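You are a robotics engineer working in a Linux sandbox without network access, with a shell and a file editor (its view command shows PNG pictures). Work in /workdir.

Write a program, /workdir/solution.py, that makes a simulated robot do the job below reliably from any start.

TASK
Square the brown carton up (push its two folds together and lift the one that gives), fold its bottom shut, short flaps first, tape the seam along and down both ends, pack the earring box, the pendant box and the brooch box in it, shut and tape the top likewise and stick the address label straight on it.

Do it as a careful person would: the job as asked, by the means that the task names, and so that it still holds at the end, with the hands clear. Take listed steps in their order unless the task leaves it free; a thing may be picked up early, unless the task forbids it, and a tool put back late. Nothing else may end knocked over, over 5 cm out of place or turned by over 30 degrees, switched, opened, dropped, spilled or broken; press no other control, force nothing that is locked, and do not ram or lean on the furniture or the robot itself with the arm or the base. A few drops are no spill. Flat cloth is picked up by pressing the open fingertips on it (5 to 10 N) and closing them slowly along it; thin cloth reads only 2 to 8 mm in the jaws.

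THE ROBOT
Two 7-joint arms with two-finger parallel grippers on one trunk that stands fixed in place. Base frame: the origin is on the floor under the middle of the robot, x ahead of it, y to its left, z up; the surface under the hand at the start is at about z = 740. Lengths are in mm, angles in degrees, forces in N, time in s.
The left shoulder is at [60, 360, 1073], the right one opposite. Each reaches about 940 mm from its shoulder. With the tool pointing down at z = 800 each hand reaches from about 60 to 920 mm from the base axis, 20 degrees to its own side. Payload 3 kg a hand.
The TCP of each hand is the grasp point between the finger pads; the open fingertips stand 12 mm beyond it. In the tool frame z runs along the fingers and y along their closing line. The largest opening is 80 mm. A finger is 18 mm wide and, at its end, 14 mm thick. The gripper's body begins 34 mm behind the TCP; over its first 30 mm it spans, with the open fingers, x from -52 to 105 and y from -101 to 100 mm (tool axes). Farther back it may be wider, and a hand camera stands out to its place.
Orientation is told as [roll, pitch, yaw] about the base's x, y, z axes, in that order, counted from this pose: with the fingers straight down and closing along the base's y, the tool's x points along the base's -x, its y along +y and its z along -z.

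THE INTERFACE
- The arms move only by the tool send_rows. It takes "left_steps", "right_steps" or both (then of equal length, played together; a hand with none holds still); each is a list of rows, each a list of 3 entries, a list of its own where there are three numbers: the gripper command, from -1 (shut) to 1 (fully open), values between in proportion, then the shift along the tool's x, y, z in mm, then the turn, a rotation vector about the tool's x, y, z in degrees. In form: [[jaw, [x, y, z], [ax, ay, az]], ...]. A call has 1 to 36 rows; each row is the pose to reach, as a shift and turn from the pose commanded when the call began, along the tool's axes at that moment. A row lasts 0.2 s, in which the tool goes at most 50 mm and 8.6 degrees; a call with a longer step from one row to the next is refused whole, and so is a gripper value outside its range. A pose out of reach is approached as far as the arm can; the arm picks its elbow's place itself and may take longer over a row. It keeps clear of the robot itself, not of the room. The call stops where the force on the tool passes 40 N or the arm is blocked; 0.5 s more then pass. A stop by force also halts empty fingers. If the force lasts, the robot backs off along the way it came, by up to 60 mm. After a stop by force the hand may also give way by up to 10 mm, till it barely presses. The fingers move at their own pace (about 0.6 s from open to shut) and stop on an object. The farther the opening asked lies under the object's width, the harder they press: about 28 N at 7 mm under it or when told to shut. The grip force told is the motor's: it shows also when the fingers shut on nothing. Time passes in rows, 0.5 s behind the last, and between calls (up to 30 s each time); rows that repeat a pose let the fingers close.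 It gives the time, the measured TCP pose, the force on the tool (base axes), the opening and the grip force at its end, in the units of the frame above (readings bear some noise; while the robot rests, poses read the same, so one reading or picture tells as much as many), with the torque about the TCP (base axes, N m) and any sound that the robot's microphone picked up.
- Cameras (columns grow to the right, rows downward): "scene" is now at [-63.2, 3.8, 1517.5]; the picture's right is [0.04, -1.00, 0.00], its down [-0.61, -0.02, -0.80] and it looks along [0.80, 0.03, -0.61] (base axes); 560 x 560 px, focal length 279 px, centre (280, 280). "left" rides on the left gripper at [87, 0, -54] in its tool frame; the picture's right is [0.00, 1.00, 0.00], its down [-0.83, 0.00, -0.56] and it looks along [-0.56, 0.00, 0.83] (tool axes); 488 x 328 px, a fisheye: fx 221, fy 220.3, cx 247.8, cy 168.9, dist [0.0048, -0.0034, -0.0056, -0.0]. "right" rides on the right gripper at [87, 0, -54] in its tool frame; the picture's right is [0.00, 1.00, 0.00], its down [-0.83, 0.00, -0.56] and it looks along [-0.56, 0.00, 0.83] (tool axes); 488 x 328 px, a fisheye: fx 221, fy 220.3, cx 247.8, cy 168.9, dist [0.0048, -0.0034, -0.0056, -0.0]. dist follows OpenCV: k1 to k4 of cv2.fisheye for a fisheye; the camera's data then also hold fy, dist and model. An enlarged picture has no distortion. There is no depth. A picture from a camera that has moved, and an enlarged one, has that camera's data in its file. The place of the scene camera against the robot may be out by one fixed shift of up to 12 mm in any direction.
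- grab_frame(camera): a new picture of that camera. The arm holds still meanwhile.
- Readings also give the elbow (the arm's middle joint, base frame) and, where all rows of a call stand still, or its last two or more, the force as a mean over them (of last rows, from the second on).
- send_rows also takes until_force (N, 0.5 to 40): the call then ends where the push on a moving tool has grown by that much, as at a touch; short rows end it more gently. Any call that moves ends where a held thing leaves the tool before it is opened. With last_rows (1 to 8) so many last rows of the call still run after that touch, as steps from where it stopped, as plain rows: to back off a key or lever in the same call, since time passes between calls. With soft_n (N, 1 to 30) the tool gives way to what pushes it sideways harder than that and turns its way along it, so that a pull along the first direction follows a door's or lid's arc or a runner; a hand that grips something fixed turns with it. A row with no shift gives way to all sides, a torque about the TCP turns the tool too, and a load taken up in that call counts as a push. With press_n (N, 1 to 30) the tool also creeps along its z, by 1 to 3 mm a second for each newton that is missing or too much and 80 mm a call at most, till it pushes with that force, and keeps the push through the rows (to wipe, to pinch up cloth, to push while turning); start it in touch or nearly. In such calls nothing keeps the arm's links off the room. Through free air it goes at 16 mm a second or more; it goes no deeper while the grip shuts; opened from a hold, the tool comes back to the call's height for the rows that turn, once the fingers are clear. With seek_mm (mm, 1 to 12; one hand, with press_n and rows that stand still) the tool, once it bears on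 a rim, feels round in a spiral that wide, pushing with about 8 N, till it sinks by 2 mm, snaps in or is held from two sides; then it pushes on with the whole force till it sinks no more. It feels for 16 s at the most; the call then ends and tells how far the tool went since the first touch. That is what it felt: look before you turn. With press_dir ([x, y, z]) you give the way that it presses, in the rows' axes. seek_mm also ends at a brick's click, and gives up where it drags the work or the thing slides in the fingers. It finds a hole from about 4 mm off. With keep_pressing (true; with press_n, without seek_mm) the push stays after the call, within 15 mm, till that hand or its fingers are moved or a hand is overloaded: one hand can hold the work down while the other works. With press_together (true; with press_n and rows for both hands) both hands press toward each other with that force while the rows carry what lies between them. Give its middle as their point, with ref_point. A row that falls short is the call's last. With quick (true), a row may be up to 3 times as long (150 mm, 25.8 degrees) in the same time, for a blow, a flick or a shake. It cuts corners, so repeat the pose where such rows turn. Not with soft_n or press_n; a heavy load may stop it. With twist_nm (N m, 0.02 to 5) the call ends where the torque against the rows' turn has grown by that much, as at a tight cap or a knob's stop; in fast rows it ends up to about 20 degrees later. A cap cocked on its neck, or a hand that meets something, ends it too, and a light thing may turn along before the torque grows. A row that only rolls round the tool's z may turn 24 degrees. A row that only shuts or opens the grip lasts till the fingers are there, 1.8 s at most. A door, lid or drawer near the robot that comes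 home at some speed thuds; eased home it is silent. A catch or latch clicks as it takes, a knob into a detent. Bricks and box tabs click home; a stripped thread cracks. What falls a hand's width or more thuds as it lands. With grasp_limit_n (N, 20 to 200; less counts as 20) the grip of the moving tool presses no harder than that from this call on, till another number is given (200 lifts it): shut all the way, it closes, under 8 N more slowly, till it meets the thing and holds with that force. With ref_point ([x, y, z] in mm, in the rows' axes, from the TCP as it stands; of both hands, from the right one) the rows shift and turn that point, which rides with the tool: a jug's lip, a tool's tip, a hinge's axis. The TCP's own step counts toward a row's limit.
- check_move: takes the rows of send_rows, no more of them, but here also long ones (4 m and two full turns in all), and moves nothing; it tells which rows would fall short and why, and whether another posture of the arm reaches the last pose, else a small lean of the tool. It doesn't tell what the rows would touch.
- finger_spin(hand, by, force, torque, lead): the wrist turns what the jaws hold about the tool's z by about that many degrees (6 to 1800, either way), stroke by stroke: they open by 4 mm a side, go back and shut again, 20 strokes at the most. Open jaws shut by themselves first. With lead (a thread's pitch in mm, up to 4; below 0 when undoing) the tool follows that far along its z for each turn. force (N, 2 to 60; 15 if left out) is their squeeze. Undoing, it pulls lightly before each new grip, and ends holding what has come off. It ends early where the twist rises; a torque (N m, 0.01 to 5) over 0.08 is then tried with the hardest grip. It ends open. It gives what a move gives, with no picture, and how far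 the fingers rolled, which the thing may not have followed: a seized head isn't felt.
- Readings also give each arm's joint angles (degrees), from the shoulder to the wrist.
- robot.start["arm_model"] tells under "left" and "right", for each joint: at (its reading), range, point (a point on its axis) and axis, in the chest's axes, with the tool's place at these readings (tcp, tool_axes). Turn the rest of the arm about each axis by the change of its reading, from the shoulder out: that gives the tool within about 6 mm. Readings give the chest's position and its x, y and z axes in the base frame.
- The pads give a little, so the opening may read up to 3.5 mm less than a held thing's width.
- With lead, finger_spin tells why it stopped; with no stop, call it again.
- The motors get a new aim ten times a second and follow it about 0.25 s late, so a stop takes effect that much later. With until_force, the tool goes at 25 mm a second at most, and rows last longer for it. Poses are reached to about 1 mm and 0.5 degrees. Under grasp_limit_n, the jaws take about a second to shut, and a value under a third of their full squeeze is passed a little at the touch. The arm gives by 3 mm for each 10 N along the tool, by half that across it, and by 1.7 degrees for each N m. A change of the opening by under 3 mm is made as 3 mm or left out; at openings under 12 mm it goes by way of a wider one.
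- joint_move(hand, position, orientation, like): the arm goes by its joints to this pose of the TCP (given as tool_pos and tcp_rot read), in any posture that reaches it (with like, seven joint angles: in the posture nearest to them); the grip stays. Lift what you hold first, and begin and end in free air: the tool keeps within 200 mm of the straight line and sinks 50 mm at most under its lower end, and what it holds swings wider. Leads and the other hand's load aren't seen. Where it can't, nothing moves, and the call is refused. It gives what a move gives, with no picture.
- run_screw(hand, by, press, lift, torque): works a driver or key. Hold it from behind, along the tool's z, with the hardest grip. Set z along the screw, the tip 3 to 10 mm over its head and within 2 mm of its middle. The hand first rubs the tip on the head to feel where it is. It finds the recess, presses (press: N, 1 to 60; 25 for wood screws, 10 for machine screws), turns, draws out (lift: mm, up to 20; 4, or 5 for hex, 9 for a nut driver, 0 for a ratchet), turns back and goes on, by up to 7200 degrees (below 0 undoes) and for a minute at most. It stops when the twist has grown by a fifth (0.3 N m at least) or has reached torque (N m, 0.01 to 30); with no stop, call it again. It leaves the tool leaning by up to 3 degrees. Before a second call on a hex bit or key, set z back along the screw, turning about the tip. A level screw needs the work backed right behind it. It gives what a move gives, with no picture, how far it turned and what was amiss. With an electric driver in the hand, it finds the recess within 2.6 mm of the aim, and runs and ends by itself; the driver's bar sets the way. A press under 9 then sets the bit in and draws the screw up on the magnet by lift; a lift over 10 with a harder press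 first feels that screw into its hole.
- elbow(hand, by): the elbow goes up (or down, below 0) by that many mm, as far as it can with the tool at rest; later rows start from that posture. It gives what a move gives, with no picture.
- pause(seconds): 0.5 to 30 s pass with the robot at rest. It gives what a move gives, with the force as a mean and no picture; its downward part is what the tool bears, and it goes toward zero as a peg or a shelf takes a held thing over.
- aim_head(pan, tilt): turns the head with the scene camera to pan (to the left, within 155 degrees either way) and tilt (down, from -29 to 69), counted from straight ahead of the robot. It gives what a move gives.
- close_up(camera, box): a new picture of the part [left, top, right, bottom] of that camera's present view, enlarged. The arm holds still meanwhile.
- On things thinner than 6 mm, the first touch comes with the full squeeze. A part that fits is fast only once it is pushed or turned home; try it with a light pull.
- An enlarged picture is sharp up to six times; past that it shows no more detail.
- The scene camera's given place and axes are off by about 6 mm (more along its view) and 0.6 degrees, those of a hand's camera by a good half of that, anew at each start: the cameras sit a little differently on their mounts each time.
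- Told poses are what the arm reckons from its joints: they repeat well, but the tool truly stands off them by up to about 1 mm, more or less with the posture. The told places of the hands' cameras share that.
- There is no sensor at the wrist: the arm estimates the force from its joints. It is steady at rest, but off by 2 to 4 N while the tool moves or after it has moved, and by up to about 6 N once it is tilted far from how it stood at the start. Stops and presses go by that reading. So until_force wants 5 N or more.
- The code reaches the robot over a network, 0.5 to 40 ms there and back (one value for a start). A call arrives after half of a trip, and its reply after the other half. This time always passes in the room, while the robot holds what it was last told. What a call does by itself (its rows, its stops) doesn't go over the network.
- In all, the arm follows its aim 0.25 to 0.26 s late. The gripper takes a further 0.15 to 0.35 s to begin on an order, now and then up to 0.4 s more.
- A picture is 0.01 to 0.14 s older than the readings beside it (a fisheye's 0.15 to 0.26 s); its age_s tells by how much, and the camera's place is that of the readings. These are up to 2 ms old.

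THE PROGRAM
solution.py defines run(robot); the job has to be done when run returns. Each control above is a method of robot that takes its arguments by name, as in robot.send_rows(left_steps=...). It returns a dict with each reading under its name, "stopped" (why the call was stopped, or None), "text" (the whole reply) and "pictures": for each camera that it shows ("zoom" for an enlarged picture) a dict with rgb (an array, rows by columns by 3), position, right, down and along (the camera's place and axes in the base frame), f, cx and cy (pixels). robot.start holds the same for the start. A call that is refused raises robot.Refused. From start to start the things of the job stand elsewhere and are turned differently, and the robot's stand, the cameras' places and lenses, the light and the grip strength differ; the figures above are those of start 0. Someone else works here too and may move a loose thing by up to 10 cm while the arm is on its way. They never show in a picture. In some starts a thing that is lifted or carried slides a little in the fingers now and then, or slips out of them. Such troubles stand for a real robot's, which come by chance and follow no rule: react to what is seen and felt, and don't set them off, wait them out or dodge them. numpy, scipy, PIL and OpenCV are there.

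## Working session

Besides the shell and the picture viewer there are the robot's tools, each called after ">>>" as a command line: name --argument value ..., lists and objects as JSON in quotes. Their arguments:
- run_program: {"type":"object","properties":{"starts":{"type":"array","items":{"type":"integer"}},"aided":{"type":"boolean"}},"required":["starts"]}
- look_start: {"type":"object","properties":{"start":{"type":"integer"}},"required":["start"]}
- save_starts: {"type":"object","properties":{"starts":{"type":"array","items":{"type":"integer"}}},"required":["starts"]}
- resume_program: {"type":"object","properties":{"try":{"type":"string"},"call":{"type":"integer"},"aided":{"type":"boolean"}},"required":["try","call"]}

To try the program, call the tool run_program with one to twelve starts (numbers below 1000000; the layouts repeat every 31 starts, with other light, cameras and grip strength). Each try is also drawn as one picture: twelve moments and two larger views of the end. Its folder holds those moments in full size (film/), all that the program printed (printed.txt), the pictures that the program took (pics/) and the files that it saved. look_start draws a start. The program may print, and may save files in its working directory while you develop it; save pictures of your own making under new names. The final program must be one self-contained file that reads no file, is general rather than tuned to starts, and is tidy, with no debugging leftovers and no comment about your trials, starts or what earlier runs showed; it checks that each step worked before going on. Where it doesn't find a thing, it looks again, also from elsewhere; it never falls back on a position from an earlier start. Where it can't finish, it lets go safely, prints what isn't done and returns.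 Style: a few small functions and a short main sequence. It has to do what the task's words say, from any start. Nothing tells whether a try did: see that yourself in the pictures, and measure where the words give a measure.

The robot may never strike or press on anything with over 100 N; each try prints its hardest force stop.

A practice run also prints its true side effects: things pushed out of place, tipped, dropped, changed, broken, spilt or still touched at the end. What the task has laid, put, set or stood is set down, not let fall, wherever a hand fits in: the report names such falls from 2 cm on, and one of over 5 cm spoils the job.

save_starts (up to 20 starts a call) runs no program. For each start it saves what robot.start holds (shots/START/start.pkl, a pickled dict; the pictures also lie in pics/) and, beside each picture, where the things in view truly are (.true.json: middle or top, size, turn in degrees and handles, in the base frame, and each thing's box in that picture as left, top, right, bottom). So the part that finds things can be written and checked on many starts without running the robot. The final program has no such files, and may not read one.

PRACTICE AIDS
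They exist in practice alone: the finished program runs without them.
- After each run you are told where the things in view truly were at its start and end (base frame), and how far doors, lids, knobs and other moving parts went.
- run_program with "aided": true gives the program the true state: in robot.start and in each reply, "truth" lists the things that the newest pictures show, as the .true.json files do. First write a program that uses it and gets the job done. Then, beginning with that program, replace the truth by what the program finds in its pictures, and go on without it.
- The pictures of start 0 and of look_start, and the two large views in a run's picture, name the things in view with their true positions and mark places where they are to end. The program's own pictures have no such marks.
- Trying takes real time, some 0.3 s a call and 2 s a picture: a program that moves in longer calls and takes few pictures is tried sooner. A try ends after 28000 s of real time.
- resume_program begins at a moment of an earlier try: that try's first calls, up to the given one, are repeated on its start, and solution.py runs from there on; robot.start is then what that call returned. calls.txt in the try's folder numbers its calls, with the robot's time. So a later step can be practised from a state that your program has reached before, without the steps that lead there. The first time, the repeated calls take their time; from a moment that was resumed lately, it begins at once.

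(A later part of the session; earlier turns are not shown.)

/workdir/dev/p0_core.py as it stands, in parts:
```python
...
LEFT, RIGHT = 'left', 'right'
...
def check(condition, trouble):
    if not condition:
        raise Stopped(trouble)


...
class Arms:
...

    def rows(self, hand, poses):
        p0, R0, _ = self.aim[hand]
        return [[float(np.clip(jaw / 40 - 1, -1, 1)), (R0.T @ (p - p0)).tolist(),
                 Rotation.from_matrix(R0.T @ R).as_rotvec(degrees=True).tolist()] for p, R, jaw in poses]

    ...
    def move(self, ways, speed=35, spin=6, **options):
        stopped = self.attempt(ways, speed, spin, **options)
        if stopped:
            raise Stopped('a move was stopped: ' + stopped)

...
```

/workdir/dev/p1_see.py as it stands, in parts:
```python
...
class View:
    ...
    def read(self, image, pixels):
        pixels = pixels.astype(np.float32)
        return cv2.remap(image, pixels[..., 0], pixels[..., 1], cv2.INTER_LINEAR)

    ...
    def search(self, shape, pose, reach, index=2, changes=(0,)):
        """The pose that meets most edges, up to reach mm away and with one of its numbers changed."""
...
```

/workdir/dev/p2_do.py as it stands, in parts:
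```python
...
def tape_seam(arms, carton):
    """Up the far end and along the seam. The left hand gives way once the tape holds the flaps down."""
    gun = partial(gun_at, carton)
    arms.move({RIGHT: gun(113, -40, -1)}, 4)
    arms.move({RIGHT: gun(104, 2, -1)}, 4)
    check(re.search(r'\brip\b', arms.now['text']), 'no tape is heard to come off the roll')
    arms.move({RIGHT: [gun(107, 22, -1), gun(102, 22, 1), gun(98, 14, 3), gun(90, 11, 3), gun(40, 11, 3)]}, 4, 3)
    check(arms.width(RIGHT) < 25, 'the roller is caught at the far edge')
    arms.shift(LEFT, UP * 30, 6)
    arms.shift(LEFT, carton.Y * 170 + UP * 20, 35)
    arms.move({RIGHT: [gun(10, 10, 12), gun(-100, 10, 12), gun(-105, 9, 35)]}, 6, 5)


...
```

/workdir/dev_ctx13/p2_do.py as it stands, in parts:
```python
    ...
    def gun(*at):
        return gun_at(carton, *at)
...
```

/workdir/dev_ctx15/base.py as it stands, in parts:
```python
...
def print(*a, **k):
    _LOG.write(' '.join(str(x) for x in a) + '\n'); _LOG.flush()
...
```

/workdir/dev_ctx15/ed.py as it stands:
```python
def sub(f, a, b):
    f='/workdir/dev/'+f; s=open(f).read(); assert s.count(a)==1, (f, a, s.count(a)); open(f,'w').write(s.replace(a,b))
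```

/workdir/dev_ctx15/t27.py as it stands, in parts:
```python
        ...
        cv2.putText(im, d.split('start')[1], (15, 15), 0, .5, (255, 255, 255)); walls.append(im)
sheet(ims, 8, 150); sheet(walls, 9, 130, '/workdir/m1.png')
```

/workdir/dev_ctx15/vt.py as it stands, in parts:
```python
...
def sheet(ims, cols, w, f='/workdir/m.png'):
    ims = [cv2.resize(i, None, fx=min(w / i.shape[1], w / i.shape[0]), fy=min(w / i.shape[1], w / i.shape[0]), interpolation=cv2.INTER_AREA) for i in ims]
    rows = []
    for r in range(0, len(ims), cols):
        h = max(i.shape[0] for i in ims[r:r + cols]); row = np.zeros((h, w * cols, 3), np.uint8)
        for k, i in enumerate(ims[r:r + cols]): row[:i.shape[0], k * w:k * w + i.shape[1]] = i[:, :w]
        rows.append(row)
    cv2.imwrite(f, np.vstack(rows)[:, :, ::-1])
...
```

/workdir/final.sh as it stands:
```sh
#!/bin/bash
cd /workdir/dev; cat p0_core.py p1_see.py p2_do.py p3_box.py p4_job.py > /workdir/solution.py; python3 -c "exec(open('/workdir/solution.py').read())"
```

View /workdir/m.png

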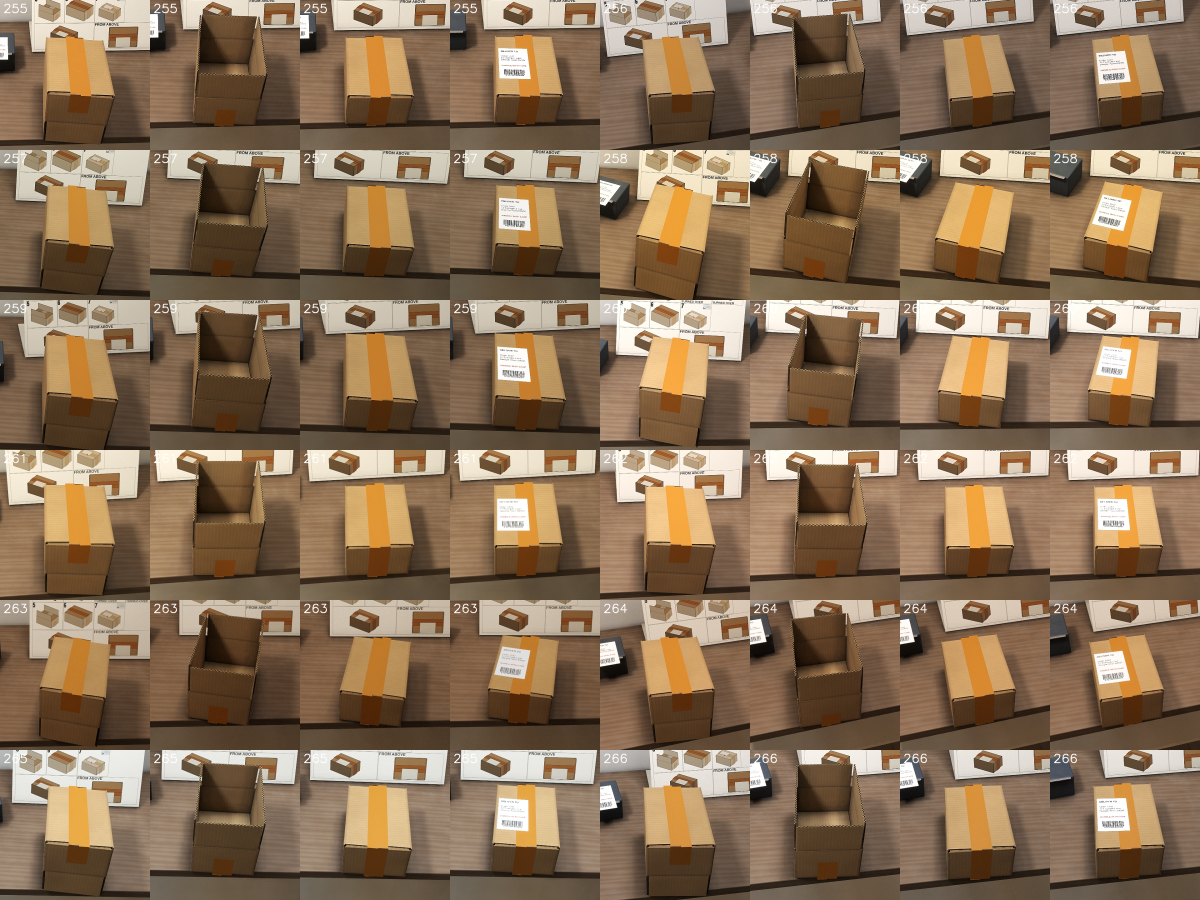

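View /workdir/m1.png

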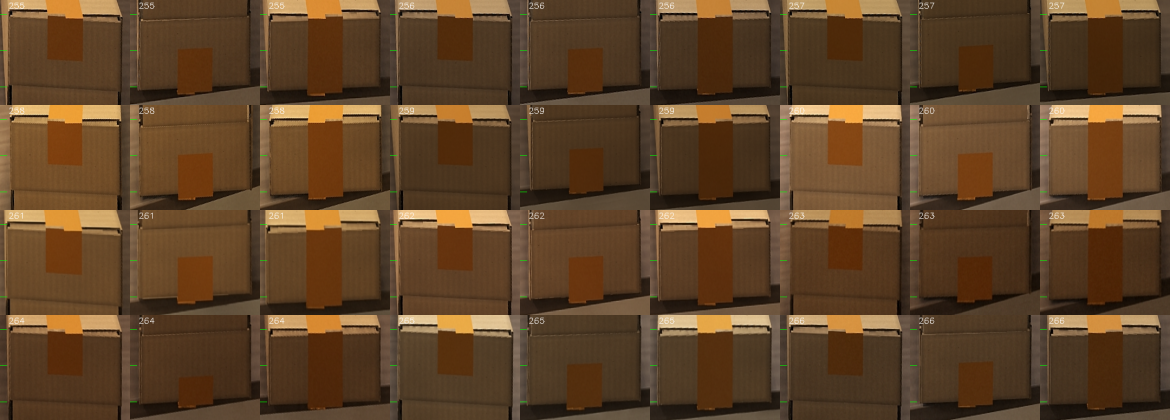

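```bash
cd /workdir; python3 - <<'E'
s=open('/workdir/dev/t27.py').read().replace("sheet(walls, 9, 130,","sheet(walls, 6, 200,")
import sys; sys.argv=['x','/workdir/runs/120_start264','/workdir/runs/119_start253','/workdir/runs/118_start239','/workdir/runs/120_start266']
try: exec(s)
except Exception as e: print('ERR',e)
E
for r in 120_start264 118_start253; do python3 - <<E
import glob,os
print([os.path.basename(f)[:-4] for f in sorted(glob.glob('/workdir/runs/$r/pics/*.png'))][30:52])
E
done; sed -n '240,290p' runs/120_start264/calls.txt | awk '{printf "%s:%s:%s  ",$1,$2,substr($4,1,5)}'; cat dev/t40.py | head -30; python3 dev/t40.py runs/120_start264
```

```text
['183_zoom', '206_zoom', '207_zoom', '217_zoom', '227_zoom', '236_zoom', '244_zoom', '245_zoom', '248_right', '251_right', '257_zoom', '290_zoom', '292_zoom', '293_zoom', '310_zoom', '317_zoom', '318_zoom', '327_zoom', '328_zoom', '332_left', '339_zoom', '346_zoom']
['216_zoom', '217_zoom', '228_zoom', '251_zoom', '252_zoom', '262_zoom', '272_zoom', '281_zoom', '289_zoom', '290_zoom', '293_right', '296_right', '302_zoom', '335_zoom', '337_zoom', '338_zoom', '355_zoom', '362_zoom', '363_zoom', '372_zoom', '373_zoom', '377_left']
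240:487.3:send_  241:489.9:send_  242:492.9:send_  243:497.2:send_  244:501.1:send_  245:502.6:send_  246:505.1:send_  247:506.4:send_  248:511.9:send_  249:516.6:joint  250:520.9:joint  251:520.9:close  252:522.1:send_  253:522.1:close  254:524.3:close  255:531.9:send_  256:532.8:send_  257:534.1:send_  258:539.4:send_  259:541.1:send_  260:543.2:send_  261:544.3:send_  262:548.2:send_  263:549.2:send_  264:550.5:send_  265:555.6:send_  266:557.7:send_  267:559.7:send_  268:560.8:send_  269:566.5:send_  270:566.5:close  271:573.9:send_  272:575.8:send_  273:580.7:send_  274:583.2:send_  275:587.5:send_  276:587.6:close  277:590.0:close  278:597.9:send_  279:599.2:send_  280:601.4:send_  281:607.1:send_  282:609.2:send_  283:610.3:send_  284:617.6:send_  285:617.7:close  286:620.0:close  287:630.1:send_  288:631.0:send_  289:632.0:pause  290:632.0:grab_  exec(open('/workdir/dev/vt.py').read())
"""camera errors of an unaided run, from its saved pictures"""
d = sys.argv[1]
def pic(j):
    p = json.load(open(j)); p['rgb'] = cv2.imread(j[:-4] + 'png')[:, :, ::-1].copy(); return p
J = sorted(glob.glob(d + '/pics/*.json'))
P = [(os.path.basename(j), pic(j)) for j in J[:10]]
errors = {c: np.zeros(6) for c in ('scene', LEFT, RIGHT)}
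wide = View(P[2][1], errors['scene'])
e = fake(View(P[3][1], errors['scene'])); flat, _ = e.lying(place(700, -200, -90), [2])
views = []
for n, p in P[4:9]:
    y = vec(*p['right']); x = -.83 * vec(*p['down']) - .56 * vec(*p['along']); x = unit(x - (x @ y) * y); R = np.c_[x, y, np.cross(x, y)]
    views.append(View(p, errors[n[4:-5]], Pose(vec(*p['position']) - R @ vec(87, 0, -54), R, 80)))
views.append(View(P[9][1], errors['scene']))
seen = [view.search(lying_shape, vec(*flat.O[:2], bearing(flat.X)), 40, 2, (-2, 0, 2)) for view in views]
pose = np.median(seen[:-1], axis=0); errors['scene'][:2] = pose[:2] - seen[-1][:2]
pose, share = refine(lying_shape, pose, views, errors.values())
print(share, [v.round(2).tolist() for v in errors.values()])
0.9080939947780678 [[-7.43, 6.47, -0.27, -0.01, 0.28, 0.45], [-5.35, 0.98, -6.89, 0.05, -0.17, 0.29], [-0.1, -2.54, -0.76, -0.12, -0.13, 0.33]]
```

View /workdir/m1.png

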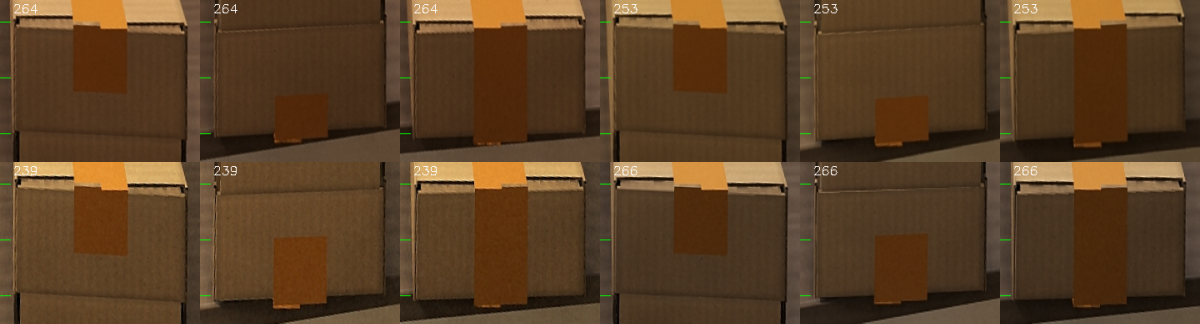

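```bash
cd /workdir; python3 - <<'E'
import glob,re
for f in sorted(glob.glob('runs/09[23]_*/log.txt')+glob.glob('runs/119_*/log.txt')):
    L=[l for l in open(f) if re.search(r'bring_gun:9 |tape_seam:[34] ',l)]
    out=[]
    for i in range(len(L)-2):
        if 'bring_gun' in L[i] and 'seam:3' in L[i+1] and 'seam:4' in L[i+2]:
            try:
                F=[int(re.search(r'rF\[(-?\d+)',l)[1]) for l in L[i:i+3]]
                g=re.search(r'rF.*?g(\d+)',L[i])[1]
                c=[int(re.search(r'bro:(\d+),-?\d+,(8[5-9]|79)\d',l)[1]) for l in L[i:i+3]]
                r=[tuple(map(int,re.search(r'red:(\d+),(-?\d+),(\d+)',l).groups())) for l in L[i:i+3]]
                out.append(f"g{g} F{F[1]-F[0]:+d},{F[2]-F[0]:+d} c{c[1]-c[0]:+d},{c[2]-c[0]:+d} r{r[1][0]-r[0][0]:+d},{r[2][0]-r[0][0]:+d} rip{L[i+1].count('rip')},{L[i+2].count('rip')}")
            except Exception as e: out.append('?')
    print(f[5:-8],' | '.join(out))
E
python3 dev/t27.py runs/092_* >/dev/null 2>&1; cp m1.png m1a.png; python3 dev/t27.py runs/093_* 2>&1 | tail -1; python3 -c "
import cv2,numpy as np
cv2.imwrite('m1.png',np.vstack([cv2.imread('m1a.png'),cv2.imread('m1.png')]))"
```

```text
092_start207 g23 F+5,+4 c+0,+0 r-18,-26 rip1,1 | g23 F+5,+5 c+0,+0 r-18,-25 rip1,2
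092_start208 g23 F+5,+5 c+0,+0 r-18,-26 rip1,1 | g23 F+3,+6 c+0,+0 r-18,-25 rip1,1
092_start209 g28 F+5,+5 c-1,-1 r-17,-24 rip1,2 | g29 F+5,+7 c+0,+0 r-18,-25 rip1,2
092_start210 g31 F+5,+6 c+0,+0 r-17,-24 rip1,1 | g31 F+6,+5 c+0,+0 r-18,-25 rip1,2
092_start211 g35 F+5,+8 c+0,+0 r-17,-25 rip1,1 | g35 F+8,+8 c+0,+0 r-18,-25 rip1,1
092_start212 g31 F+7,+7 c+0,+0 r-18,-26 rip1,1 | g31 F+6,+7 c+0,-1 r-18,-25 rip1,2
092_start213 g20 F+7,+6 c-1,-1 r-18,-25 rip1,1 | g21 F+5,+5 c+0,+0 r-19,-26 rip1,1
092_start214 g20 F+4,+5 c+0,+0 r-17,-25 rip0,1 | g20 F+5,+6 c+0,+0 r-18,-26 rip0,2
092_start215 g41 F+5,+7 c+0,+0 r-18,-26 rip1,1 | g40 F+6,+6 c+0,+0 r-18,-25 rip1,1
092_start216 g33 F+5,+5 c+0,+0 r-19,-26 rip1,1 | g33 F+5,+6 c+0,+0 r-18,-25 rip1,1
092_start217 g43 F+5,+6 c+0,+0 r-17,-24 rip1,2 | g42 F+8,+8 c+0,+0 r-17,-24 rip1,2
092_start218 g21 F+3,+4 c+0,+0 r-18,-26 rip1,1 | g21 F+6,+6 c+0,+0 r-18,-25 rip1,1
093_start222 g42 F+4,+9 c+0,+0 r-18,-25 rip1,1 | g42 F+5,+6 c+0,-1 r-18,-25 rip1,2
093_start223 g43 F+7,+7 c+0,-1 r-18,-26 rip1,2 | g43 F+6,+7 c+0,+0 r-17,-24 rip1,2
093_start226 g43 F+8,+7 c-1,-1 r-17,-24 rip1,2 | g42 F+6,+6 c+0,+0 r-18,-26 rip1,1
093_start229 g32 F+6,+6 c+0,+0 r-18,-25 rip1,1 | g32 F+7,+7 c+0,+0 r-17,-25 rip1,1
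093_start231 g36 F+5,+5 c+0,+0 r-18,-26 rip1,2 | g36 F+5,+6 c+0,+0 r-18,-25 rip1,2
093_start232 g22 F+5,+6 c+0,+0 r-18,-25 rip1,1 | g22 F+7,+6 c+0,+0 r-18,-25 rip1,2
093_start237 g30 F+6,+7 c-1,-1 r-18,-25 rip1,1 | g30 F+5,+6 c+0,+0 r-18,-25 rip1,1 | g30 F+6,+8 c+0,+0 r-18,-26 rip1,2
093_start240 g22 F+5,+5 c+0,+0 r-18,-25 rip1,1 | g22 F+4,+5 c+0,+0 r-18,-25 rip1,1
093_start242 g40 F+7,+9 c-1,-1 r-18,-26 rip1,1 | g40 F+6,+7 c-1,-1 r-17,-24 rip1,2
093_start245 g30 F+6,+6 c+0,-1 r-17,-25 rip1,1 | g30 F+6,+7 c+0,+0 r-19,-26 rip1,1
093_start246 g23 F+6,+6 c+0,+0 r-17,-25 rip1,1 | g23 F+6,+4 c+0,+0 r-17,-24 rip1,1
093_start247 g43 F+6,+7 c+0,-1 r-18,-26 rip1,2 | g42 F+8,+8 c+0,+0 r-17,-24 rip1,1
119_start253 g21 F+4,+4 c+0,+0 r-18,-26 rip0,1 | g21 F+5,+4 c+0,+0 r-19,-26 rip1,1
```

View /workdir/m1.png

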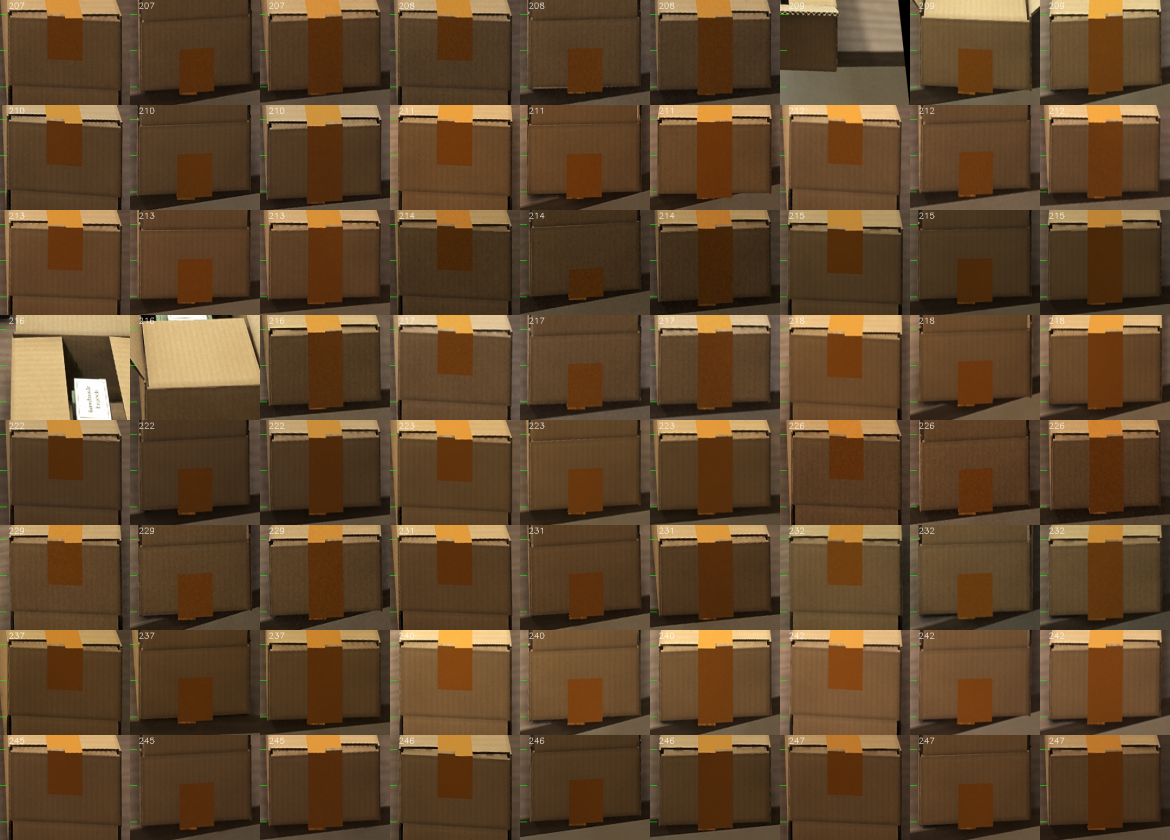

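```bash
cd /workdir/dev && python3 - <<'E'
exec(open('ed.py').read())
sub('p2_do.py','''    arms.move({RIGHT: gun(113, -40, -1)}, 4)
''','''    for x in (113, 109, 106):       # further in, until the tape's end sticks
        arms.move({RIGHT: gun(x, -40, -1)}, 4)
        if arms.heard('rip'):
            break
''')
sub('p2_do.py','''check(re.search(r'\\brip\\b', arms.now['text']), ''','''check(arms.heard('rip'), ''')
sub('p0_core.py','''    def rows(self, hand, poses):
''','''    def heard(self, sound):
        return re.search(rf'\\b{sound}\\b', self.now['text'])

    def rows(self, hand, poses):
''')
E
cd /workdir; ./final.sh; diff sol_v3.py solution.py; cp solution.py sol_v4.py
```

```text
143a144,146
>     def heard(self, sound):
>         return re.search(rf'\b{sound}\b', self.now['text'])
> 
974c977,980
<     arms.move({RIGHT: gun(113, -40, -1)}, 4)
---
>     for x in (113, 109, 106):       # further in, until the tape's end sticks
>         arms.move({RIGHT: gun(x, -40, -1)}, 4)
>         if arms.heard('rip'):
>             break
976c982
<     check(re.search(r'\brip\b', arms.now['text']), 'no tape is heard to come off the roll')
---
>     check(arms.heard('rip'), 'no tape is heard to come off the roll')
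```

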